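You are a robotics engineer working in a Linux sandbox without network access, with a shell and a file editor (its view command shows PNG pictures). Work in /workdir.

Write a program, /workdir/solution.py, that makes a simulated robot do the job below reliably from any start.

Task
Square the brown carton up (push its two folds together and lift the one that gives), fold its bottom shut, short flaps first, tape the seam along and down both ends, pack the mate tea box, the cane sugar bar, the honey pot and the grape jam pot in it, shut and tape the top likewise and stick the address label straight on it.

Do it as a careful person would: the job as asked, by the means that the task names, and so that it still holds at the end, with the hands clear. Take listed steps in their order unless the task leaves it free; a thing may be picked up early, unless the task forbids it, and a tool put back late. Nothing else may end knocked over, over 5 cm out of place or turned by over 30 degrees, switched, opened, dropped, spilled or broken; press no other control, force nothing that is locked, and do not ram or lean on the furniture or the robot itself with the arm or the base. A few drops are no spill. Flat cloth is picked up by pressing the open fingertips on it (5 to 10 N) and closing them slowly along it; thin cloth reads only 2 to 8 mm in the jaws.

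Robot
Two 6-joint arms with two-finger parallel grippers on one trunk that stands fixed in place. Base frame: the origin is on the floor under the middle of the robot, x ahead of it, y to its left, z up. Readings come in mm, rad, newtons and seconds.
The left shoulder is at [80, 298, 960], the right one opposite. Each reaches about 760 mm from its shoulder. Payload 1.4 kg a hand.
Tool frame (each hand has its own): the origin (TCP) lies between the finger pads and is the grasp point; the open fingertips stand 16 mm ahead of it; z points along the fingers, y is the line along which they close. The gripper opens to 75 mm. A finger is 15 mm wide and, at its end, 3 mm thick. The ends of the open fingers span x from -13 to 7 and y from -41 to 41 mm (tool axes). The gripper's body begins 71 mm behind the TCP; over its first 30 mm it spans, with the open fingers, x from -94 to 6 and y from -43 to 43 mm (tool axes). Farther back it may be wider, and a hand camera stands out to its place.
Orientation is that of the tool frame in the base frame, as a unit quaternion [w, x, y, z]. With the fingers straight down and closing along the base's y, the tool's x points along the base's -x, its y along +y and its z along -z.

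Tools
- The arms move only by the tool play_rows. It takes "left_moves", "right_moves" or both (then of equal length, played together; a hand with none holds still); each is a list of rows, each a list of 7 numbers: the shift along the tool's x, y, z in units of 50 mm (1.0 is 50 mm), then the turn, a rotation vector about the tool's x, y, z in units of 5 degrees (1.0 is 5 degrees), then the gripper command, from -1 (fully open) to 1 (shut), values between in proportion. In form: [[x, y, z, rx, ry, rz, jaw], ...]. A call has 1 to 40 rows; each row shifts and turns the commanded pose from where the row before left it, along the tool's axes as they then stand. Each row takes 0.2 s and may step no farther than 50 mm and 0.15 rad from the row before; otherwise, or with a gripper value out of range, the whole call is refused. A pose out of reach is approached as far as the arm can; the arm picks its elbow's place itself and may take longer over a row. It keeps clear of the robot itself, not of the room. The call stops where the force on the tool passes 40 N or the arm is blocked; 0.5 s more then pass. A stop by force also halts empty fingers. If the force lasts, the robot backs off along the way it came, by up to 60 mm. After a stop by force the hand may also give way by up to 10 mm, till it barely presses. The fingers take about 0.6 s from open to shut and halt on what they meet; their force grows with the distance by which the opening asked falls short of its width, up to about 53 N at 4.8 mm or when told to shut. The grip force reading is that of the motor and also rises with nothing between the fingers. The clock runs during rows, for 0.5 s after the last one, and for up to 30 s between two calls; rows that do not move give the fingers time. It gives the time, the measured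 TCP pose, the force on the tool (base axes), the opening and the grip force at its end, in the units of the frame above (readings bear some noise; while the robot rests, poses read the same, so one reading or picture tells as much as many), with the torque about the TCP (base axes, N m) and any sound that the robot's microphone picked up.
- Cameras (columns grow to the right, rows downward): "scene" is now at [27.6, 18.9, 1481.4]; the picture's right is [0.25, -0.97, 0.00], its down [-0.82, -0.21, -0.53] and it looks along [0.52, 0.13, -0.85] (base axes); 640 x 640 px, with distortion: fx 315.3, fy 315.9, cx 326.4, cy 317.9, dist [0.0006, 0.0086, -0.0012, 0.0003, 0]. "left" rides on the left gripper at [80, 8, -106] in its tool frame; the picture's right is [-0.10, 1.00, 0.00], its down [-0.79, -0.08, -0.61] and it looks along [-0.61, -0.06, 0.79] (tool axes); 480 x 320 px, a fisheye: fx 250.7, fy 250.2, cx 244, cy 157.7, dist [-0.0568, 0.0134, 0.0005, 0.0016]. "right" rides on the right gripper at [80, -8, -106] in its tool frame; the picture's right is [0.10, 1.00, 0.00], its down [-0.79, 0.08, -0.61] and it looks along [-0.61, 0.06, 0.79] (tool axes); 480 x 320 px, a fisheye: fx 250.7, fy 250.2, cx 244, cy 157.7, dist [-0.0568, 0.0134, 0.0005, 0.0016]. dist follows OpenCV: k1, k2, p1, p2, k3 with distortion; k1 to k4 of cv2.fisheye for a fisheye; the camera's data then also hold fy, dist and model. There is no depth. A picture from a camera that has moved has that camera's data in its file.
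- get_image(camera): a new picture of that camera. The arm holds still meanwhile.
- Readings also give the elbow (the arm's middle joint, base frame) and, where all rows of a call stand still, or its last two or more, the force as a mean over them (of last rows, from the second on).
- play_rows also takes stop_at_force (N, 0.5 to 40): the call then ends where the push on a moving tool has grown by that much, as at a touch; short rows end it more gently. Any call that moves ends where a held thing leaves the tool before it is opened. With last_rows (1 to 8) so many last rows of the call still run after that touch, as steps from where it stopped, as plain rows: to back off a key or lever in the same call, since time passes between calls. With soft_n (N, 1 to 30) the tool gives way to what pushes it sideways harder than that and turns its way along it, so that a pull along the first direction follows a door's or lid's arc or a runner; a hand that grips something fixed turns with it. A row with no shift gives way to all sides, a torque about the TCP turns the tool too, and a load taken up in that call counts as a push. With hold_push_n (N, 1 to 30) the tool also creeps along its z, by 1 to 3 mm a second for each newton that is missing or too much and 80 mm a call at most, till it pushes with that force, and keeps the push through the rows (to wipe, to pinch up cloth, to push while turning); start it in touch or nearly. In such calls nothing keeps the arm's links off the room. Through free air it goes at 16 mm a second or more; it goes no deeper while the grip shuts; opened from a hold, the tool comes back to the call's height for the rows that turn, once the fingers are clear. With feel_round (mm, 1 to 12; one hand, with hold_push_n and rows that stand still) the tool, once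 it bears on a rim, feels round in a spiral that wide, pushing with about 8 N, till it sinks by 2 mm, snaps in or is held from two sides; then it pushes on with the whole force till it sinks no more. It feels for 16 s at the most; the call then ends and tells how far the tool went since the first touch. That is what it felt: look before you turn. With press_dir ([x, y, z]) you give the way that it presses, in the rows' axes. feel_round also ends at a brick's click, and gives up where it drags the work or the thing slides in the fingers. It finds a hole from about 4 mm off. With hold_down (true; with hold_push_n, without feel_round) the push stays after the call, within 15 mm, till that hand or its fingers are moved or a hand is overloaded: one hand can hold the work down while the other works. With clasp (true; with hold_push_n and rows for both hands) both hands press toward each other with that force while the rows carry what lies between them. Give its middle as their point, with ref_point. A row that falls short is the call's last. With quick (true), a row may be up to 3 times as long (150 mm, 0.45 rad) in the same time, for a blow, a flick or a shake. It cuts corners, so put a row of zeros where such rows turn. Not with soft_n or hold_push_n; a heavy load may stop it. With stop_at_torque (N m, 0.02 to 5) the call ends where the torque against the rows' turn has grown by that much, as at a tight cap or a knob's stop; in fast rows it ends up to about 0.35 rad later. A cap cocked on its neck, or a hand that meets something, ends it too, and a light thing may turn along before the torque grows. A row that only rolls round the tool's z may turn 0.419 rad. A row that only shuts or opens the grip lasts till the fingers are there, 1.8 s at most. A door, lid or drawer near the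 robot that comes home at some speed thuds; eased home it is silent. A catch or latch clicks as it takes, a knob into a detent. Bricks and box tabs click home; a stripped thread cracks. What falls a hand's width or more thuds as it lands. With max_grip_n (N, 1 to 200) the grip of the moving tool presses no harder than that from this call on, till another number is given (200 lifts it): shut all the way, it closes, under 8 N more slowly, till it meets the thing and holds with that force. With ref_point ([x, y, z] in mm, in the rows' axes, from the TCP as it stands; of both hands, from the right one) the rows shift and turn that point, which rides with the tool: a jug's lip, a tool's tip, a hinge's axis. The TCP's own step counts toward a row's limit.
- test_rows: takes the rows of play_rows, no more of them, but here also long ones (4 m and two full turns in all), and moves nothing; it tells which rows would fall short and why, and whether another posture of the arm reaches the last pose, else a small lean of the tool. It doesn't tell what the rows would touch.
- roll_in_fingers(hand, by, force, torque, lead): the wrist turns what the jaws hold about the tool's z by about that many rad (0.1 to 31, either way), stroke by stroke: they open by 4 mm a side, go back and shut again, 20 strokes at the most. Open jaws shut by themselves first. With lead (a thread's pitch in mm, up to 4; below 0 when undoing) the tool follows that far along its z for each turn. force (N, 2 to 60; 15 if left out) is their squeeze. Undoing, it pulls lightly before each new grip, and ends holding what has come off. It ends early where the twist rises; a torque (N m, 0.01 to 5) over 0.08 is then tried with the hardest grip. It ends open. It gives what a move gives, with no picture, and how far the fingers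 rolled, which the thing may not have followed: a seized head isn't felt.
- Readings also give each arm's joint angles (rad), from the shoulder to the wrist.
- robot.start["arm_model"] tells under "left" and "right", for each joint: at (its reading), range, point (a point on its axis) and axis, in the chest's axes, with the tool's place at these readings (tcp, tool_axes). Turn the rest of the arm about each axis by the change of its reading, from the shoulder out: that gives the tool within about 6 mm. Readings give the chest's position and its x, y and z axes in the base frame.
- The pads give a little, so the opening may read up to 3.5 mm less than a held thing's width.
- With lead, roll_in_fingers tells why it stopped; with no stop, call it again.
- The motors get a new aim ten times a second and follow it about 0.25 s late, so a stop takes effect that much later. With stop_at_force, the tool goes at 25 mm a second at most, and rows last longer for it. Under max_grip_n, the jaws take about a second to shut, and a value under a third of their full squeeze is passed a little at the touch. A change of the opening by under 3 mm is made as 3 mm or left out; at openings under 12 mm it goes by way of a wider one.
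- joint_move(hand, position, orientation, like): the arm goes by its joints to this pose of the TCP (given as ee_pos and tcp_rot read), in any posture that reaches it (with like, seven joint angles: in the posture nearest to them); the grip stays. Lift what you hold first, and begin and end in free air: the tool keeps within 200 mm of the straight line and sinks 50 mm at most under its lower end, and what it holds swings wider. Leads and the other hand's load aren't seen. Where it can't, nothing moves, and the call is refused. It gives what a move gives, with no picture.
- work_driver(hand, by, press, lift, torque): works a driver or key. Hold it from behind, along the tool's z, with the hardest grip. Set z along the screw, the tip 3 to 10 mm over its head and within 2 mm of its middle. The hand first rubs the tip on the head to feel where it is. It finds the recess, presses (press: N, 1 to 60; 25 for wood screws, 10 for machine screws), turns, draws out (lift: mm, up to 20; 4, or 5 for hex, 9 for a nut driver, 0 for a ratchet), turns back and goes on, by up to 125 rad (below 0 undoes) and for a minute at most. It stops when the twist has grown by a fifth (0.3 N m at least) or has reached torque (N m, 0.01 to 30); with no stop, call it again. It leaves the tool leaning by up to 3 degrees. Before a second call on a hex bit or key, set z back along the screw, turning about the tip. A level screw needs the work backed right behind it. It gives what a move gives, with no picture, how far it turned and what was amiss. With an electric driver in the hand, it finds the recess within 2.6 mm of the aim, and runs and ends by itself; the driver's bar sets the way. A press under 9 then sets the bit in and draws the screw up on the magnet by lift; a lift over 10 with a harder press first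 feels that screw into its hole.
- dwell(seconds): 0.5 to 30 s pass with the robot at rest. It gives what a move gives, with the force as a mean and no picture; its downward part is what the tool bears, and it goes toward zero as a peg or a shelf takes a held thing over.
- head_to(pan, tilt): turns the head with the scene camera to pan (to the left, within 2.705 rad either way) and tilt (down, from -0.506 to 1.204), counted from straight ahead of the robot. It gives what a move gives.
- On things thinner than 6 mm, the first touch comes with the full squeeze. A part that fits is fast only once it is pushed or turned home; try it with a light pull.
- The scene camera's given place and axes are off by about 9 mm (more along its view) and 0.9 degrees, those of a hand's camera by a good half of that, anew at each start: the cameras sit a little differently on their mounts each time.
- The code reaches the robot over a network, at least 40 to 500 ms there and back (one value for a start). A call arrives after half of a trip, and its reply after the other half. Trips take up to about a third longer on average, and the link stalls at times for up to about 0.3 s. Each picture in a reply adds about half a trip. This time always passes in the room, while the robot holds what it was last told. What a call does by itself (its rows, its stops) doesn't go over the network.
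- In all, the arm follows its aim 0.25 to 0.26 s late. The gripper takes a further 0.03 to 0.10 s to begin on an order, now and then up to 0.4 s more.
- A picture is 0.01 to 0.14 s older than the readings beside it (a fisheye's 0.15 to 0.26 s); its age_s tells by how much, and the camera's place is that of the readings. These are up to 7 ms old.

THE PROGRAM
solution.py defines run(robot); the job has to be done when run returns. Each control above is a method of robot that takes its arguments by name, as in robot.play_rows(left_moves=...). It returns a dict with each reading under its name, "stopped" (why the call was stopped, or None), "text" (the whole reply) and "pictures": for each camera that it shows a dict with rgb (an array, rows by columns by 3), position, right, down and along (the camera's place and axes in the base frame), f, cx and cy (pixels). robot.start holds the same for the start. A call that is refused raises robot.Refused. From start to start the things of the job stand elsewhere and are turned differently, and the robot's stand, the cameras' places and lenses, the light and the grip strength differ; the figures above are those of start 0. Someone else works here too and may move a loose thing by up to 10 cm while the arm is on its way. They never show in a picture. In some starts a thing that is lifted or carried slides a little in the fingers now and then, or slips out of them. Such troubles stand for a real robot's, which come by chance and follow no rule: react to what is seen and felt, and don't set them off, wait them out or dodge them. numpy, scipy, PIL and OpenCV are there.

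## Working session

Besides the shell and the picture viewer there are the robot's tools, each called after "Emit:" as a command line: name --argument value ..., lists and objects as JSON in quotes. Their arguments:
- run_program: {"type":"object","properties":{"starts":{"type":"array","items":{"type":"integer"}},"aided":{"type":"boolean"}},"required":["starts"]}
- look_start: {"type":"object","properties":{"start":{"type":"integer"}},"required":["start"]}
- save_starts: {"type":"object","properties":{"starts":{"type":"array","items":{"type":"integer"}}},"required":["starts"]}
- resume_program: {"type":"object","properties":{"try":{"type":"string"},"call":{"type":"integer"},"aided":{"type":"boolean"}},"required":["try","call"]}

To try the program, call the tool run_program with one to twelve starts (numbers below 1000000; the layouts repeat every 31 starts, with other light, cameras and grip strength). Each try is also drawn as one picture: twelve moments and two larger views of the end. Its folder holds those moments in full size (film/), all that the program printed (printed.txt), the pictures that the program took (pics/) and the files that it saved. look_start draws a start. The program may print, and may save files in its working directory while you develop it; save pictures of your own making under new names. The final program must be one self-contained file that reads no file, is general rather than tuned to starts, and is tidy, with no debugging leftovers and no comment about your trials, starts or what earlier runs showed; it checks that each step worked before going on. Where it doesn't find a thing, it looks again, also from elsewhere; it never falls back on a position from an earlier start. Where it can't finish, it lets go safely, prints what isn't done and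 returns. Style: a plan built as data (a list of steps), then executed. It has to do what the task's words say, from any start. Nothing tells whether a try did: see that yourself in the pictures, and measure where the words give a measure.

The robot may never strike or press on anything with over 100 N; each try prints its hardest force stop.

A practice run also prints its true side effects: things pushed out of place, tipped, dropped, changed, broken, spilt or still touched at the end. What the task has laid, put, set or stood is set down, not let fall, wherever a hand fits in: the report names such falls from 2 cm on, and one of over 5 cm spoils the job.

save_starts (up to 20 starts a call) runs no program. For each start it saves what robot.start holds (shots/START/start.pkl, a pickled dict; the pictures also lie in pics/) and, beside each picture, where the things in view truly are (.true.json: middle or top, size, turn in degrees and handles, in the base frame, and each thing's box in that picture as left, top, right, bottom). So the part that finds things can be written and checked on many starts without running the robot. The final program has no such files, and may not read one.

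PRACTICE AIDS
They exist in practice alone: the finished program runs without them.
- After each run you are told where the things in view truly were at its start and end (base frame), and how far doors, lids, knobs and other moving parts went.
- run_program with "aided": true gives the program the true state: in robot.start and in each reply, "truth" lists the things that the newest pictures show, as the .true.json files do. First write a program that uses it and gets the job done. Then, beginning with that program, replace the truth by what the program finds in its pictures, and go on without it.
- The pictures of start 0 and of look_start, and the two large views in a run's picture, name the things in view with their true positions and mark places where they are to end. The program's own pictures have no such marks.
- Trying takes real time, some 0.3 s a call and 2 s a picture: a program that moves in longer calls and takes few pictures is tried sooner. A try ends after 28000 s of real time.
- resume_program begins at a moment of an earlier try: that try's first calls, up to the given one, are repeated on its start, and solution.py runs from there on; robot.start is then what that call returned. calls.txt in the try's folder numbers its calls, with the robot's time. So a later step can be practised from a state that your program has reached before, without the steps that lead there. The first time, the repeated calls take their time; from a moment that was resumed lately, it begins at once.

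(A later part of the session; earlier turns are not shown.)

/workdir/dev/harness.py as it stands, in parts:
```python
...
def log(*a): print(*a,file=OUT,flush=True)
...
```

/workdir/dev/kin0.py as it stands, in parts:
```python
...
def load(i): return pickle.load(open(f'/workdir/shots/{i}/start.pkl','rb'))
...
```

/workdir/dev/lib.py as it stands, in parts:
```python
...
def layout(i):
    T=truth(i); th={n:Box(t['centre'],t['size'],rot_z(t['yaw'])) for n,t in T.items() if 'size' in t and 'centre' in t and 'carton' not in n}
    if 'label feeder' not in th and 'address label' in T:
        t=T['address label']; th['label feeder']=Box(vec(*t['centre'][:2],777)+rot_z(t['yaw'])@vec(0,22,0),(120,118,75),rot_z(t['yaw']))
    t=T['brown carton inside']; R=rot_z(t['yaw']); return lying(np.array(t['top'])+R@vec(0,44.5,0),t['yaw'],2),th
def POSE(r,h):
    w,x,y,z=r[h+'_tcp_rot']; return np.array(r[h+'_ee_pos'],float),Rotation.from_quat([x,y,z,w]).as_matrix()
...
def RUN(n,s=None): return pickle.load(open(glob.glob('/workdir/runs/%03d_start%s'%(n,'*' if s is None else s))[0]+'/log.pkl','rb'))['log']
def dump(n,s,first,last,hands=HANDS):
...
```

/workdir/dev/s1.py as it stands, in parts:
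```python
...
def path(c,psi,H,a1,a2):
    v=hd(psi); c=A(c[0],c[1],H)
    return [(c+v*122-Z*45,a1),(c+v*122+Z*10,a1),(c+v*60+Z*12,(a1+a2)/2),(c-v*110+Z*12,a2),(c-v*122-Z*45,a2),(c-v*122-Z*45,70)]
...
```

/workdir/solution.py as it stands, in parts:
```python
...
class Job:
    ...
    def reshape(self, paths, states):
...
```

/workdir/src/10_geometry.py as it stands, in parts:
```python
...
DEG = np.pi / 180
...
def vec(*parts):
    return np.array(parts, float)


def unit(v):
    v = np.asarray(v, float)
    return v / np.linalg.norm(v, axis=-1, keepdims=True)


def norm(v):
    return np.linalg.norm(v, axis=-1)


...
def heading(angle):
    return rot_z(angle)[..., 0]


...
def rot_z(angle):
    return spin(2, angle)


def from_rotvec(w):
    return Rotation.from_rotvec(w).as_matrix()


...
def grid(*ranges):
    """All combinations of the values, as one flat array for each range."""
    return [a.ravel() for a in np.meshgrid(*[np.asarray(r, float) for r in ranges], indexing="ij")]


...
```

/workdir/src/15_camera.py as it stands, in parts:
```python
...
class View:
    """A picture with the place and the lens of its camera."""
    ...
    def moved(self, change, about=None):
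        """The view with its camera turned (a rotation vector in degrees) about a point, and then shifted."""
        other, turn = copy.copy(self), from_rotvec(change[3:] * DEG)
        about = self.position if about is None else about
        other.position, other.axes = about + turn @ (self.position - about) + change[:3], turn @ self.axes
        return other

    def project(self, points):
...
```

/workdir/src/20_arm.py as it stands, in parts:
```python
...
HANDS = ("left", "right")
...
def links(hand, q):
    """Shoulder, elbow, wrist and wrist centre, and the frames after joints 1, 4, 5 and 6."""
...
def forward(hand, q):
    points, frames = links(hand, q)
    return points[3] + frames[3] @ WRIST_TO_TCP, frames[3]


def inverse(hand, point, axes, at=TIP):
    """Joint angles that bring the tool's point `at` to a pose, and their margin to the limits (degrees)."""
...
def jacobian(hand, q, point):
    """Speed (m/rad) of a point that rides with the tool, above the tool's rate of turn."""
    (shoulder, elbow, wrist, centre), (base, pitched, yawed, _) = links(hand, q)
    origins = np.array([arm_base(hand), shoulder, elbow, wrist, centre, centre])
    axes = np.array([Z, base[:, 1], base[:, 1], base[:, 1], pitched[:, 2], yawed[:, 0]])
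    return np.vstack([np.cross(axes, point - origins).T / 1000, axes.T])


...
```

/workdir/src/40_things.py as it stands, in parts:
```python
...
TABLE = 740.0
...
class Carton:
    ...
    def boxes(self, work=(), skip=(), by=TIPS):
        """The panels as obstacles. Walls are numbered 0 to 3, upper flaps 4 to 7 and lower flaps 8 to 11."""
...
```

```bash
cd /workdir; cat > dev/vis.py <<'E'
from lib import *
CORN=np.array([(a,b,c) for a in(-.5,.5) for b in(-.5,.5) for c in(-.5,.5)])
EDG=[(i,j) for i in range(8) for j in range(i) if bin(i^j).count('1')==1]
def wire(im,v,box,col=(255,0,255),s=1):
    c=box.centre+(CORN*2*box.half)@box.axes.T
    for i,j in EDG: cv2.polylines(im,[(((v.project(np.linspace(c[i],c[j],8))+.5)*s-.5)*16).clip(-1e5,1e5).astype(np.int32)],False,col,1,cv2.LINE_AA,4)
def big(v,s=2): return cv2.resize(np.ascontiguousarray(v.rgb),None,fx=s,fy=s,interpolation=cv2.INTER_CUBIC)
def mont(ims,cols,name='a',width=None):
    if width: ims=[cv2.resize(i,None,fx=width/i.shape[1],fy=width/i.shape[1],interpolation=cv2.INTER_AREA if width<i.shape[1] else cv2.INTER_CUBIC) for i in ims]
    ims=[np.dstack([i]*3) if i.ndim==2 else i for i in ims]
    H=max(i.shape[0] for i in ims); W=max(i.shape[1] for i in ims); M=np.zeros((H*((len(ims)+cols-1)//cols),W*cols,3),np.uint8)
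    for k,i in enumerate(ims): M[k//cols*H:k//cols*H+i.shape[0],k%cols*W:k%cols*W+i.shape[1]]=i
    cv2.imwrite('/workdir/v/%s.png'%name,M[:,:,::-1]); print(M.shape)
E
cat > /tmp/c.py <<'E'
import sys; sys.path.insert(0,'/workdir/dev')
from vis import *
ims=[]
for s in (8,10,16,20):
    L=[e for e in RUN(59,s) if e['name']=='get_image' and 'scene' not in e['pictures']]; flat,th=layout(s)
    for e in (L[1],L[12],L[33]):
        h,p=list(e['pictures'].items())[0]; v=View(p); im=big(v,1)
        for b in th.values(): wire(im,v,b)
        for b in flat.boxes()[2:4]: wire(im,v,b,(0,255,255))
        ims.append(im)
mont(ims,3)
E
OMP_NUM_THREADS=1 python3 /tmp/c.py
```

```text
(1280, 1440, 3)
```

View /workdir/v/a.png

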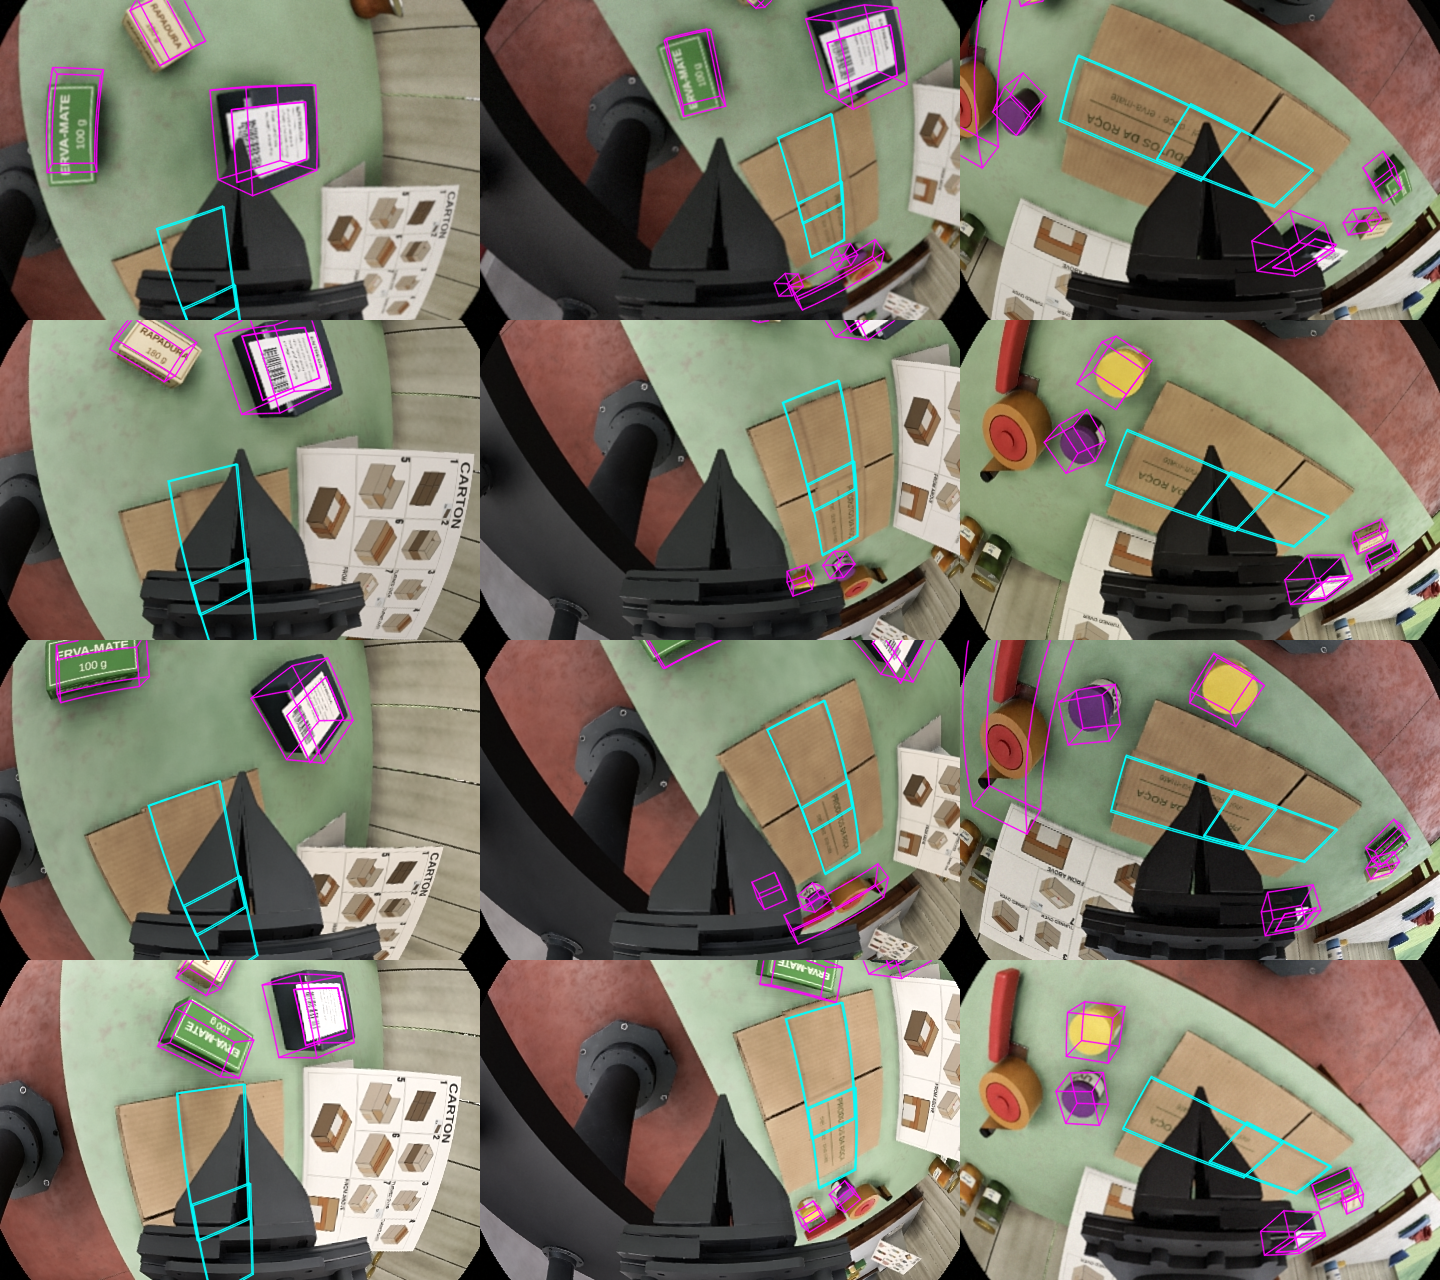

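```bash
cd /workdir; cat >> dev/vis.py <<'E'
from scipy.optimize import least_squares
def START(i): return pickle.load(open(f'/workdir/shots/{i}/start.pkl','rb'))
def true_view(i,cam):
    v=View(START(i)['pictures'][cam]); T=json.load(open(f'/workdir/shots/{i}/pics/000_{cam}.true.json'))['things']; H,W=v.rgb.shape[:2]
    obs=[(t['centre']+(CORN*t['size'])@rot_z(t['yaw']).T,np.array(t['box'],float)) for t in T if 'box' in t and len(t.get('size',()))==3]
    def res(x):
        w=v.moved(x); r=[]
        for c,b in obs:
            u=w.project(c); r+=list((np.r_[u.min(0),u.max(0)]-b)*((b>1)&(b<vec(W,H,W,H)-2)))
        return np.r_[r,x/vec(8,8,8,1,1,1)*(.4 if cam=='scene' else .1)]
    f=least_squares(res,np.zeros(6),loss='soft_l1'); w=v.moved(f.x); w.err=f.x; w.rms=np.sqrt((f.fun**2).mean()); w.n=len(obs); return w
E
cat > /tmp/c.py <<'E'
import sys; sys.path.insert(0,'/workdir/dev')
from vis import *
np.set_printoptions(precision=2)
S={}
def samp(v,P):
    u=v.project(P).round().astype(int); H,W=v.rgb.shape[:2]; ok=(u[:,0]>=0)&(u[:,0]<W)&(u[:,1]>=0)&(u[:,1]<H); return v.rgb[u[ok,1],u[ok,0]].astype(float)
g=np.c_[(*grid(np.linspace(-.3,.3,5),np.linspace(-.3,.3,5)),np.full(25,.5))]
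for i in range(31):
  for cam in ('scene','left','right'):
    v=true_view(i,cam); T={t['name']:t for t in json.load(open(f'/workdir/shots/{i}/pics/000_{cam}.true.json'))['things'] if 'box' in t}
    x,y=grid(range(400,720,10),range(-500,500,10)); c=samp(v,np.c_[x,y,740+0*x]); c=c[(c[:,1]>c[:,0]*1.03)&(c[:,1]>c[:,2]*1.03)&(c[:,1]>70)]; tab=np.median(c,0)
    S.setdefault((cam[0]=='s','table'),[]).append(np.r_[np.log(tab[0]/tab[1]),np.log(tab[2]/tab[1]),np.log(tab[1]/160)])
    if cam=='scene': S.setdefault((True,'err'),[]).append(np.r_[v.err,v.rms])
    if v.n<3: continue
    for n,t in T.items():
        if 'size' in t and len(t['size'])==3 and n!='brown carton' and 'gun' not in n: P=t['centre']+(g*t['size'])@rot_z(t['yaw']).T
        elif 'back wall' in n: P=t['centre']+g*vec(80,80,4)
        else: continue
        c=samp(v,P)
        if len(c)<20: continue
        c=(np.median(c,0)+1)/tab; S.setdefault((cam[0]=='s',n),[]).append(np.r_[np.log(c[0]/c[1]),np.log(c[2]/c[1]),np.log(c[1])])
for k in sorted(S): a=np.array(S[k]); print(k,len(a),*np.percentile(a,[8,50,92],axis=0))
E
OMP_NUM_THREADS=1 python3 /tmp/c.py
```

```text
(False, 'address label') 52 [ 0.12  0.11 -1.46] [0.15 0.19 0.26] [0.18 0.23 0.39]
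(False, 'brown carton back wall') 58 [ 0.26 -0.13 -0.42] [ 0.31 -0.1  -0.3 ] [ 0.37 -0.06 -0.2 ]
(False, 'cane sugar bar') 55 [ 0.12  0.02 -0.47] [0.19 0.04 0.24] [0.24 0.08 0.36]
(False, 'grape jam pot') 42 [ 0.18  0.23 -1.43] [ 0.68  0.83 -0.95] [ 0.81  0.98 -0.78]
(False, 'honey pot') 48 [ 0.19 -0.63  0.03] [ 0.24 -0.55  0.16] [ 0.3  -0.35  0.26]
(False, 'label feeder') 28 [ 0.1   0.11 -1.5 ] [0.15 0.2  0.17] [0.19 0.24 0.37]
(False, 'mate tea box') 54 [-0.35 -0.45 -0.78] [-0.24 -0.32 -0.12] [-0.09 -0.13  0.01]
(False, 'table') 62 [-0.2  -0.25 -0.12] [-0.16 -0.18  0.06] [-0.11 -0.12  0.2 ]
(True, 'address label') 30 [ 0.11  0.15 -1.29] [0.16 0.2  0.33] [0.19 0.23 0.47]
(True, 'brown carton back wall') 29 [ 0.11 -0.12 -1.56] [ 0.2   0.16 -0.77] [ 0.35  0.25 -0.26]
(True, 'cane sugar bar') 30 [ 0.11  0.02 -0.84] [0.2  0.04 0.24] [0.24 0.17 0.34]
(True, 'err') 31 [-19.69   1.9   -9.73  -2.46  -0.87  -1.36   1.68] [-9.05  9.88 10.7  -0.7   0.01 -0.57  4.44] [ 2.38 36.86 22.4   0.28  0.96  0.26  9.73]
(True, 'grape jam pot') 25 [ 0.15  0.19 -1.17] [ 0.77  0.98 -1.06] [0.84 1.03 0.17]
(True, 'honey pot') 31 [ 0.15 -0.65 -0.54] [ 0.24 -0.6   0.19] [0.31 0.11 0.3 ]
(True, 'label feeder') 15 [ 0.09  0.18 -1.53] [0.17 0.21 0.25] [0.2  0.24 0.37]
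(True, 'mate tea box') 31 [-0.36 -0.46 -0.22] [-0.28 -0.38 -0.15] [-0.22 -0.27 -0.02]
(True, 'table') 31 [-0.24 -0.23 -0.15] [-0.18 -0.18  0.06] [-0.12 -0.11  0.21]
```

```bash
cd /workdir; cat > src/50_vision.py <<'E'
# ---------------------------------------------------------------- finding things in pictures
# A tone is log(red / green), log(blue / green) and log(green), counted from the table's own colour.

TONES = {"table": ((0, 0, -0.15), (0.09, 0.09, 0.6)), "card": ((0.33, -0.12, -0.45), (0.12, 0.15, 0.7)),
         "white": ((0.15, 0.19, 0.3), (0.08, 0.08, 0.35)), "sugar": ((0.2, 0.02, 0.25), (0.07, 0.09, 0.25)),
         "jam": ((0.72, 0.9, -1.0), (0.3, 0.35, 0.6)), "honey": ((0.24, -0.6, 0.15), (0.13, 0.25, 0.35)),
         "tea": ((-0.3, -0.38, -0.3), (0.17, 0.2, 0.6)), "red": ((1.25, 0.1, -0.9), (0.5, 0.3, 0.7)),
         "dark": ((0.15, 0.22, -1.9), (0.25, 0.3, 0.7))}


def tones_of(view):
    light = np.log(cv2.GaussianBlur(view.rgb.astype(np.float32), (0, 0), 0.6) + 4)
    tones = np.dstack([light[..., 0] - light[..., 1], light[..., 2] - light[..., 1], light[..., 1]])
    top = sample(tones, view.project(np.column_stack(grid(range(380, 740, 12), range(-520, 520, 12), [TABLE]))))
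    green = top[(top[:, 0] < -0.04) & (top[:, 1] < -0.04) & (top[:, 2] > 4.3)]
    return tones - (np.median(green, axis=0) if len(green) > 30 else vec(-0.17, -0.18, 5.14)).astype(np.float32)


def sample(image, pixels):
    flat = np.ascontiguousarray(pixels, np.float32).reshape(-1, 1, 2)
    parts = [cv2.remap(image, part, None, cv2.INTER_LINEAR) for part in np.array_split(flat, len(flat) // 30000 + 1)]
    return np.concatenate(parts).reshape(pixels.shape[:-1] + image.shape[2:])


def likeness(tones, name):
    """From 0 to 1, how much each pixel has this colour."""
    middle, spread = TONES[name]
    return 1 / (1 + (((tones - np.float32(middle)) / np.float32(spread)) ** 2).sum(-1) ** 3)


def rim(corners, step=8):
    """Points along a closed outline, with its direction and the way to its inside at each."""
    corners = np.asarray(corners, float)
    rows = []
    for a, b in zip(corners, np.roll(corners, -1, 0)):
        count = max(1, int(norm(b - a) / step))
        for part in (np.arange(count) + 0.5) / count:
            point = a + (b - a) * part
            rows.append((point, unit(b - a), unit(corners.mean(0) - point)))
    return np.array(rows)


def across(view, edges):
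    """Where edge points lie in the picture, and the picture's direction out of the edge."""
    at, ahead, inside = (view.project(edges[:, 0] + shift) for shift in (0, edges[:, 1], edges[:, 2]))
    out = unit((ahead - at)[:, ::-1] * vec(1, -1) + 1e-9)
    return at, out * np.where((out * (inside - at)).sum(-1) > 0, -1, 1)[:, None]


def steps_found(image, at, out, reach):
    """Across each edge point, how far off the picture's value falls most, and how much."""
    offsets = np.arange(-reach - 1.5, reach + 1.6, 0.5)
    profile = sample(image, at[:, None] + out[:, None] * offsets[:, None])
    fall = profile[:, :-4] - profile[:, 4:]
    fall = norm(fall) if fall.ndim == 3 else fall
    best = (fall * np.exp(-0.5 * (offsets[2:-2] / reach) ** 2))[:, 1:-1].argmax(1) + 1
    before, peak, after = (fall[np.arange(len(at)), best + k] for k in (-1, 0, 1))
    nudge = np.clip(0.25 * (after - before) / np.maximum(2 * peak - before - after, 1e-3), -0.25, 0.25)
    inside = ((at > 3) & (at < np.array(image.shape[1::-1]) - 4)).all(1)
    return offsets[2:-2][best] + nudge, peak * inside


def refine(model, start, spread, reaches, usable=None):
    """Fits numbers so that the model's edges lie on those in the pictures.

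    model(numbers) lists (view, image, edges); usable(numbers) may give a weight for each edge point."""
    numbers, spread = np.array(start, float), np.asarray(spread, float)
    for reach in reaches:
        found = []
        for view, image, edges in model(numbers):
            at, out = across(view, edges)
            offset, strength = steps_found(image, at, out, reach)
            found.append((at + out * offset[:, None], out, np.clip(strength * 4 - 0.6, 0, 1)))
        target, out, weight = map(np.concatenate, zip(*found))
        weight = weight * (usable(numbers) if usable else 1)

        def miss(x):
            return ((np.vstack([view.project(edges[:, 0]) for view, _, edges in model(x)]) - target) * out).sum(-1)

        now, change = miss(numbers), np.zeros(len(numbers))
        slope = np.column_stack([(miss(numbers + step) - now) * 50 for step in np.diag(spread / 50)])
        for _ in range(6):
            trust = weight / (1 + ((now + slope @ change) / (0.3 + reach / 5)) ** 2) ** 2
            known = slope.T * trust @ slope / 2 + np.eye(len(numbers))
            change = -np.linalg.solve(known, slope.T * trust @ now / 2 + (numbers - start) / spread)
        numbers = numbers + change * spread
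    return numbers, trust, np.linalg.inv(known) * np.outer(spread, spread)


E
cat >> dev/vis.py <<'E'
def rect(c,yaw,a,b,z): return [vec(*c[:2],z)+rot_z(yaw)@vec(i*a/2,j*b/2,0) for i,j in((1,1),(-1,1),(-1,-1),(1,-1))]
def known_edges(T):
    E={}; t=T['inside'] if 'inside' in T else T['brown carton inside']; yaw=t['yaw']; c=np.array(t['top'])+rot_z(yaw)@vec(75,44.5,0)
    E['card']=rim(rect(c,yaw,370,251,751),10)
    for k,n in(('honey','honey pot'),('jam','grape jam pot')):
        if n in T: E[k]=rim(vec(*T[n]['centre'][:2],785)+heading(np.arange(0,360,18))*25.5)
    t=T['address label']; E['white']=rim(rect(t['centre'],t['yaw'],114,76,815))
    return E
def cam_fit(v,E,about=None,spread=(10,10,10,3,3,3)):
    tn=tones_of(v); M={k:likeness(tn,k) for k in E}
    return refine(lambda x:[(v.moved(x,about),M[k],E[k]) for k in E],np.zeros(6),spread,(20,16,12,8,5,3,2,2))
def dots(im,v,E,s=1,col=(255,0,255)):
    for e in (E.values() if isinstance(E,dict) else [E]):
        for u in v.project(e[:,0]): cv2.circle(im,tuple((((u+.5)*s-.5)*16).clip(-1e5,1e5).astype(int).tolist()),12,col,-1,cv2.LINE_AA,4)
E
cat > /tmp/c.py <<'E'
import sys; sys.path.insert(0,'/workdir/dev')
from vis import *
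ims=[];out=[]
for s in (8,10,16,20):
    L=[e for e in RUN(59,s) if e['name']=='get_image']; E=known_edges(L[-1]['T'])
    for k,e in enumerate(L):
        h,p=list(e['pictures'].items())[0]; v=View(p); P,R=POSE(e['reply'],h) if h!='scene' else (v.position,None)
        x,tr,C=cam_fit(v,E,P)
        if h=='scene': print(s,x,np.sqrt(np.diag(C)))
        else: out.append(dict(s=s,h=h,q=Q(e['reply'],h),x=x,C=C,n=tr.sum(),v=p,P=P,R=R,E=E))
        if k in(0,2,13,34) and s in (8,16):
            im=big(v,2); dots(im,v.moved(x,P),E,2); ims.append(im if h!='scene' else im[400:800,340:940])
pickle.dump(out,open('/tmp/cal.pkl','wb'))
for o in out[:52:2]: print(o['h'][0],round(o['n']),o['x'],np.sqrt(np.diag(o['C'])),(o['q']/DEG).round())
mont(ims,2,width=700)
E
OMP_NUM_THREADS=1 python3 /tmp/c.py
```

```text
8 [ 4.5 -1.6  3.6 -0.4 -0.1 -0.8] [5.5 8.3 4.9 0.5 0.4 0.3]
10 [-4.4  0.2 16.   0.1 -0.6  0.1] [5.7 9.  5.8 0.5 0.5 0.4]
16 [-0.6 -0.6 12.3  0.   0.7  0.1] [5.4 7.8 5.4 0.5 0.5 0.3]
20 [-6.5 -1.3 12.   0.1 -0.4  0.3] [5.9 9.4 5.9 0.5 0.5 0.4]
l 61 [ 5.6 -2.8 10.   2.5 -1.1 -3. ] [3.7 1.9 4.6 0.4 0.8 0.2] [ -9.  33.  69.  58. -11. 107.]
l 87 [ 1.3 -3.5 -1.3  1.  -1.1 -4.2] [1.4 2.  4.8 0.4 0.5 0.2] [-14.  27.  94.  62.  -2.   5.]
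l 102 [ 0.9  3.2 -0.4  1.1 -0.6 -3.9] [1.9 2.1 4.3 0.3 0.4 0.2] [-10.  22.  90.  68.   0.  15.]
l 14 [-3.7 14.2  3.6  0.   2.1 -0.1] [4.2 1.9 3.8 0.9 0.7 0.7] [-17.  36.  79.  67.   9.  59.]
l 8 [-12.3   0.4  -3.9  -0.9   0.7   0.6] [6.1 8.3 9.1 1.7 1.9 1.2] [-35.  43.  84.  77.  46.  63.]
l 60 [ 5.1  3.3  0.5 -0.  -1.2 -4.3] [2.9 5.3 4.3 0.2 0.7 0.3] [ 16.  27.  99.  77. -18.  55.]
l 80 [ 3.3 -1.7  8.8  2.  -1.  -4. ] [2.7 1.4 3.4 0.3 0.5 0.2] [-30.   2. 111.  58.   7.  77.]
l 54 [-0.2 -0.7  5.3  3.4 -1.7 -3.1] [6.  3.3 3.5 0.9 1.3 0.2] [-44.  33.  69.  62.  23.  42.]
l 82 [ 0.9  6.3 17.   3.6 -0.1 -3.4] [2.  1.  2.5 0.2 0.4 0.2] [-31.  19.  99.  49.  22.  13.]
l 5 [ 8.6  6.5  1.5  0.5 -1.1  0.6] [4.8 4.9 8.1 2.1 2.4 1.7] [   4.   36.   84.   60.  -26. -100.]
l 6 [ 1.2 10.   5.6  1.1  0.1 -1.4] [2.7 4.2 5.4 2.7 2.6 1.6] [ -2.  38.  86.  40. -19. -91.]
l 60 [-0.5  3.6  3.7  2.4 -0.9 -3.7] [4.2 1.1 2.7 0.3 0.5 0.4] [-20.  40.  69.  61. -13. -31.]
l 69 [ 6.4 -3.8  8.1  3.9 -1.4 -2.6] [2.1 0.9 1.  0.2 0.5 0.2] [-45.  26. 107.   3.  14. 102.]
r 55 [-2.8  2.2 -9.7 -1.3  1.9 -1.4] [3.3 3.7 3.2 0.3 0.9 0.4] [ 23.  15.  94.  71.   0. -70.]
r 73 [11.7  0.7  0.1 -2.   3.  -1.8] [1.3 2.6 1.7 0.4 0.4 0.2] [21. 18. 93. 78.  3. -4.]
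r 55 [ 12.7 -16.2  -0.2  -0.8   2.2  -1.7] [0.6 2.7 1.2 0.5 0.3 0.2] [ 30.  20. 104.  63. -10.  69.]
r 66 [19.4 -1.4  3.1 -2.5  2.3 -2.6] [1.  2.6 1.3 0.2 0.3 0.3] [ 55.  38.  74.  59. -14.  50.]
r 35 [  3.8   8.5 -16.2   0.6   3.6   0.9] [4.6 1.2 3.3 0.3 1.  0.3] [   2.  -18.  152.  -16.   26. -109.]
r 48 [-5.5 -6.7 -5.6 -1.4  2.2 -1.3] [3.4 2.3 0.8 0.4 0.8 0.3] [  28.   35.   63.   73.    4. -107.]
r 74 [ 9.3  4.6 -2.  -0.3  4.3 -1.8] [1.  1.4 2.  0.2 0.4 0.2] [  3.   0. 112.  62.  13. -28.]
r 85 [ 13.7 -20.2  -1.1  -0.9   1.1  -1.8] [1.5 1.1 1.5 0.2 0.4 0.2] [ 51.  15.  97.  49. -15. 102.]
r 68 [ 13.6 -10.3   1.1  -1.4   2.7  -1.8] [1.  1.5 1.3 0.2 0.4 0.2] [37. 29. 81. 67.  7. 30.]
r 86 [ 9.9 -7.3 -7.4 -0.8  3.7 -1.8] [1.5 2.3 1.  0.4 0.5 0.1] [ 14.  18. 102.  52.  31.  58.]
r 68 [ 6.9  7.  -4.9  0.2  4.3 -1.6] [1.2 0.7 1.3 0.2 0.5 0.2] [ -3.  21. 103.  50.   5. -51.]
r 67 [14.2  1.  -2.5 -2.9  2.8 -2.8] [0.7 2.7 1.  0.4 0.3 0.3] [ 33.  19. 103.  56.   3.  15.]
r 82 [ 11.8 -14.5  -1.3  -1.    2.5  -2. ] [1.6 1.2 1.5 0.2 0.6 0.1] [37. 26. 90. 48. 18. 77.]
(1868, 1400, 3)
```

View /workdir/v/a.png

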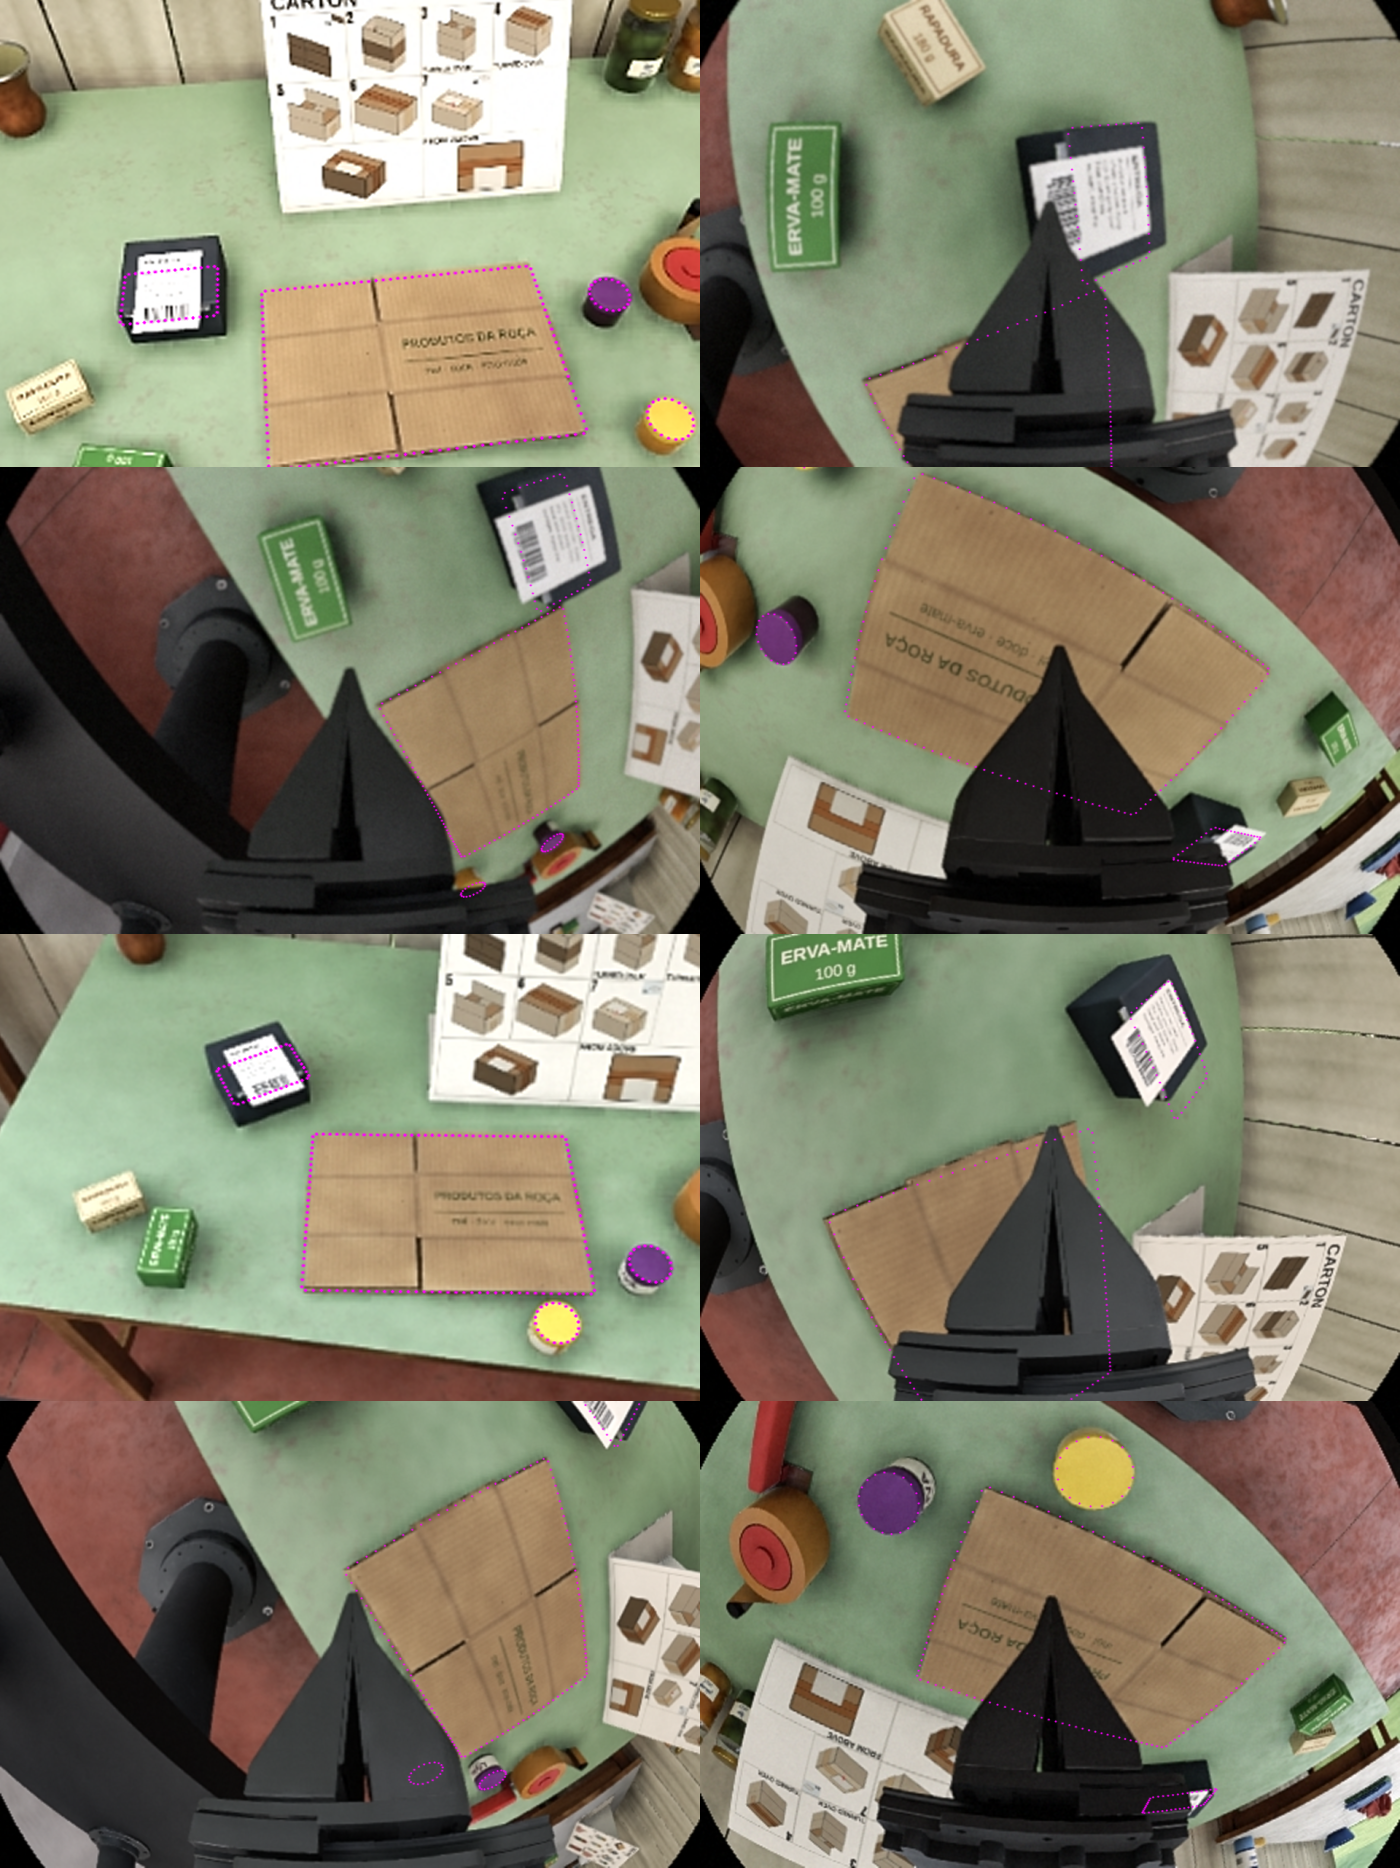

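```bash
cd /workdir; sed -i "s/t\['yaw'\],114,76,815/t['yaw'],76,114,815/" dev/vis.py; cat > /tmp/c.py <<'E'
import sys; sys.path.insert(0,'/workdir/dev')
from vis import *
np.set_printoptions(precision=1)
def camview(v,h,q,dq,mount):
    P,R=forward(h,q); P2,R2=forward(h,q+dq*DEG); w=copy.copy(v)
    pos=R.T@(v.position-P)+mount[:3]; ax=from_rotvec(mount[3:]*DEG)@R.T@v.axes
    w.position,w.axes=P2+R2@pos,R2@ax; return w
out=[]
for s in (8,10,16,20):
  L=[e for e in RUN(59,s) if e['name']=='get_image']; E=known_edges(L[-1]['T'])
  for h in HANDS:
    V=[(View(e['pictures'][h]),Q(e['reply'],h),e) for e in L if h in e['pictures']]
    M=[{k:likeness(tones_of(v),k) for k in E} for v,_,_ in V]
    def model(x):
        o=[]
        for (v,q,_),m in zip(V,M):
            w=camview(v,h,q,x[:6],x[6:]); o+=[(w,m[k],E[k]) for k in E]
        return o
    x,tr,C=refine(model,np.zeros(12),[3]*6+[4,4,4,.6,.6,.6],(20,14,10,7,5,4,3))
    rs=[]
    for (v,q,e),m in zip(V,M):
        w=camview(v,h,q,x[:6],x[6:]); P,R=forward(h,q+x[:6]*DEG)
        y,t,Cy=refine(lambda y:[(w.moved(y,P),m[k],E[k]) for k in E],np.zeros(6),(6,6,6,1.5,1.5,1.5),(8,6,4,3,2,2))
        out.append(dict(s=s,h=h,q=q,x=x,y=y,C=Cy,n=t.sum(),v=v,P=P,R=R,E=E,aim=inverse(h,*e['aim'][h],at=0)[0]))
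        if t.sum()>50: rs.append(y)
    print(s,h[0],'dq',x[:6],'mount',x[6:],'res rms',np.sqrt((np.array(rs)**2).mean(0)),len(rs),flush=True)
pickle.dump([{k:v for k,v in o.items() if k!='v'} for o in out],open('/tmp/cal.pkl','wb'))
E
time OMP_NUM_THREADS=1 python3 /tmp/c.py
```

```text
8 l dq [-0.2  0.5 -0.9  0.4  0.5  3.5] mount [ 2.3 -0.2  4.  -0.4 -0.1  0.2] res rms [2.  2.2 1.8 0.6 0.4 0.4] 19
8 r dq [-0.6  1.9 -1.7  2.5 -1.3  1.1] mount [-10.5  -0.8   4.4  -0.3   0.1   0.1] res rms [3.  4.1 2.7 0.7 0.6 0.5] 23
10 l dq [ 1.9  2.6 -2.8  3.4 -1.8  0.9] mount [-1.7 -1.3 -5.2 -0.5 -0.1  0.1] res rms [3.4 2.7 2.6 0.5 0.4 0.3] 19
10 r dq [ 0.1  1.1 -1.1  0.9 -1.1 -0.5] mount [  2.5  -4.4 -12.2  -0.4  -0.5   0.2] res rms [1.4 2.8 1.9 0.4 0.4 0.3] 23
16 l dq [ 0.1 -0.3  0.1 -0.6 -0.2  0.9] mount [-3.9  0.9  9.9 -0.7 -0.8 -0. ] res rms [1.5 1.3 2.3 0.5 0.3 0.3] 22
16 r dq [ 1.5 -0.7  0.7 -2.1 -2.3  0.1] mount [ 8.3  2.8 -5.7  0.  -0.8 -0.2] res rms [2.2 3.3 2.3 0.4 0.5 0.3] 25
20 l dq [ 0.6 -1.1  1.7 -2.  -2.   1. ] mount [ 1.4  1.7  2.7 -0.3 -0.5 -0.1] res rms [2.3 1.3 1.9 0.3 0.3 0.3] 20
20 r dq [ 0.1  0.6 -0.9  0.2 -0.2 -0.2] mount [  2.6   1.5 -11.1  -0.2   0.   -0.1] res rms [2.2 2.5 2.7 0.4 0.5 0.3] 21
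real	0m20.457s
user	0m19.668s
sys	0m0.740s
```

```bash
cd /workdir; cat > /tmp/d.py <<'E'
import sys; sys.path.insert(0,'/workdir/dev')
from vis import *
np.set_printoptions(precision=2)
O=[o for o in pickle.load(open('/tmp/cal.pkl','rb')) if o['n']>35]
keys=sorted({(o['s'],o['h']) for o in O})
def grav(h,q):
    (sh,el,wr,ce),(b,p,y,R)=links(h,q); t=np.zeros(6)
    for pt,m,n in(((sh+el)/2,1.2,2),((el+wr)/2,1.0,3),((wr+ce)/2,.4,4),(ce+R@vec(10,0,50),.9,6)):
        t[:n]+=(jacobian(h,q,pt)[:3].T@vec(0,0,-9.8*m))[:n]
    return t
def feats(o,mode):
    g=grav(o['h'],o['q']); F=[]
    if 'g' in mode: F+=[np.eye(6)[j]*g[j] for j in range(1,6)]
    if 's' in mode: F+=[np.eye(6)[j]*np.tanh(g[j]*10) for j in range(3,6)]
    if 'b' in mode: F+=[np.eye(6)[j]*np.sign(o['aim']-o['q'])[j] for j in range(6)]
    return np.array(F).reshape(-1,6).T
for mode in ('','g','gs','b','gsb','q'):
    A=[];B=[]
    for o in O:
        J=jacobian(o['h'],o['q'],o['P']); J=np.vstack([J[:3]*1000*DEG,J[3:]]); R=o['R']; c=R@vec(80,0,-106)
        Mo=np.zeros((6,6)); Mo[:3,:3]=R; Mo[3:,3:]=R; Mo[:3,3:]=np.cross(R.T,-c).T*DEG
        Ci=np.linalg.inv(o['C']); P0=np.diag(1/vec(6,6,6,1.5,1.5,1.5)**2); Ii=Ci-P0+1e-6*np.eye(6); y=np.linalg.solve(Ii,Ci@o['y'])
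        W=np.linalg.cholesky(np.linalg.inv(np.linalg.inv(Ii)+np.diag(vec(1,1,1,.15,.15,.15)**2))).T
        n=18 if mode=='q' else 12
        a=np.zeros((6,len(keys)*n)); k=keys.index((o['s'],o['h']))*n; a[:,k:k+12]=np.c_[J,Mo]
        if mode=='q': a[:,k+12:k+18]=J*(o['q']-vec(0,.4,1.6,1,0,0))
        A.append(W@np.c_[a,J@feats(o,mode)]); B.append(W@y)
    A=np.vstack(A);B=np.concatenate(B); w=np.ones(len(B))
    for _ in range(5):
        N=A.T*w@A+np.eye(A.shape[1])*.05; x=np.linalg.solve(N,A.T*w@B); r=B-A@x; w=1/(1+(r/2.5)**2)
    m=len(keys)*n; print(repr(mode),'chi %.0f'%np.log(1+(r/2.5)**2).sum(),len(B),x[m:],np.sqrt(np.diag(np.linalg.inv(N)))[m:])
    if mode=='q': print(x.reshape(-1,18)[:,12:])
print(grav('left',vec(0,.4,1.6,1,0,0)))
E
OMP_NUM_THREADS=1 python3 /tmp/d.py
```

```text
'' chi 296 1236 [] []
'g' chi 277 1236 [ 0.07 -0.06  0.71  0.08  0.3 ] [0.01 0.04 0.08 0.15 0.72]
'gs' chi 274 1236 [ 0.06 -0.08  0.49 -0.74  0.5   0.12  0.19  0.01] [0.01 0.04 0.1  0.29 4.2  0.03 0.06 0.46]
'b' chi 291 1236 [-0.06  0.01 -0.01 -0.05  0.01  0.01] [0.01 0.01 0.01 0.01 0.01 0.02]
'gsb' chi 272 1236 [ 0.06 -0.06  0.44 -0.74  0.57  0.11  0.19  0.03 -0.04 -0.01 -0.01 -0.02  0.01  0.02] [0.01 0.04 0.1  0.29 4.2  0.03 0.06 0.46 0.01 0.01 0.01 0.01 0.02 0.02]
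'q' chi 227 1236 [] []
[[-0.38  0.46 -0.06 -0.49 -0.3  -0.02]
 [-1.21 -1.44 -0.52 -0.83  0.2   0.11]
 [-0.93 -0.95 -0.81 -1.26  0.22 -0.04]
 [-0.4  -0.07 -0.24 -0.8   0.08  0.06]
 [-0.38 -0.13 -0.73 -0.61 -0.03  0.03]
 [ 0.09  1.12  0.58  0.34  0.49  0.1 ]
 [ 0.21  0.41 -0.65 -0.75 -0.35 -0.14]
 [-0.21  0.93  0.53  0.01  0.46  0.06]]
[0.   7.38 4.46 0.09 0.   0.  ]
```

```bash
cd /workdir; cat >> dev/vis.py <<'E'
def topdown(v,origin,R,xs,ys,z,px=1.):
    x,y=np.meshgrid(np.arange(*xs,px),np.arange(ys[1],ys[0],-px)); P=vec(*origin[:2],0)+np.stack([x,y,0*x+z],-1)@R.T
    return sample(np.ascontiguousarray(v.rgb),v.project(P))
E
cat > /tmp/c.py <<'E'
import sys; sys.path.insert(0,'/workdir/dev')
from vis import *
ims=[]
L=[e for e in RUN(59,16) if e['name']=='get_image']; T=L[-1]['T']; E=known_edges(T); t=T['red tape gun']; print(t)
R=rot_z(t['yaw']); o=np.array(t['centre'])+R@vec(143,-45.5,0); c=[]
for e in L:
    if 'right' in e['pictures']:
        v=View(e['pictures']['right']); u=v.project(o+np.array([(0,0,0),(-300,20,0)])@R.T)
        if ((u>15)&(u<vec(465,230))).all(): c.append((norm(v.position[:2]-t['centre'][:2]),e))
c.sort(key=lambda t:t[0]); print(len(c))
for _,e in c[:3]:
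    v=View(e['pictures']['right']); v=v.moved(cam_fit(v,E)[0]); print(((v.position-o)@R).round())
    for z in (781,797):
        im=topdown(v,o,R,(-320,40),(-40,130),z,.6).copy()
        for x in range(-300,40,50): cv2.line(im,(int((x+320)/.6),0),(int((x+320)/.6),300),(0,255,255),1)
        for y in (0,50,100): cv2.line(im,(0,int((130-y)/.6)),(600,int((130-y)/.6)),(0,255,255),1)
        ims.append(im)
    tn=tones_of(v); np.set_printoptions(precision=2)
    print([sample(tn,v.project(vec(*o[:2],0)+R@vec(*p))[None])[0] for p in((-115,70,797),(-230,24,781),(-115,95,790))])
mont(ims,2)
E
OMP_NUM_THREADS=1 python3 /tmp/c.py
```

```text
{'name': 'red tape gun', 'centre': [504.0, -416.0, 769.0], 'size': [307.0, 125.0, 58.0], 'yaw': 2.0, 'tilt': 0, 'foot_top_z': [740.0, 798.0], 'handles': [[411.0, -437.0, 769.0]], 'n': 160}
2
[-385.  229.  301.]
[array([ 1.47,  0.14, -1.49], dtype=float32), array([ 1.15,  0.18, -0.9 ], dtype=float32), array([ 0.49, -0.19, -0.27], dtype=float32)]
[-337.  349.  272.]
[array([ 1.5 ,  0.15, -1.55], dtype=float32), array([ 1.13,  0.19, -0.86], dtype=float32), array([ 0.52, -0.28, -0.25], dtype=float32)]
(568, 1200, 3)
```

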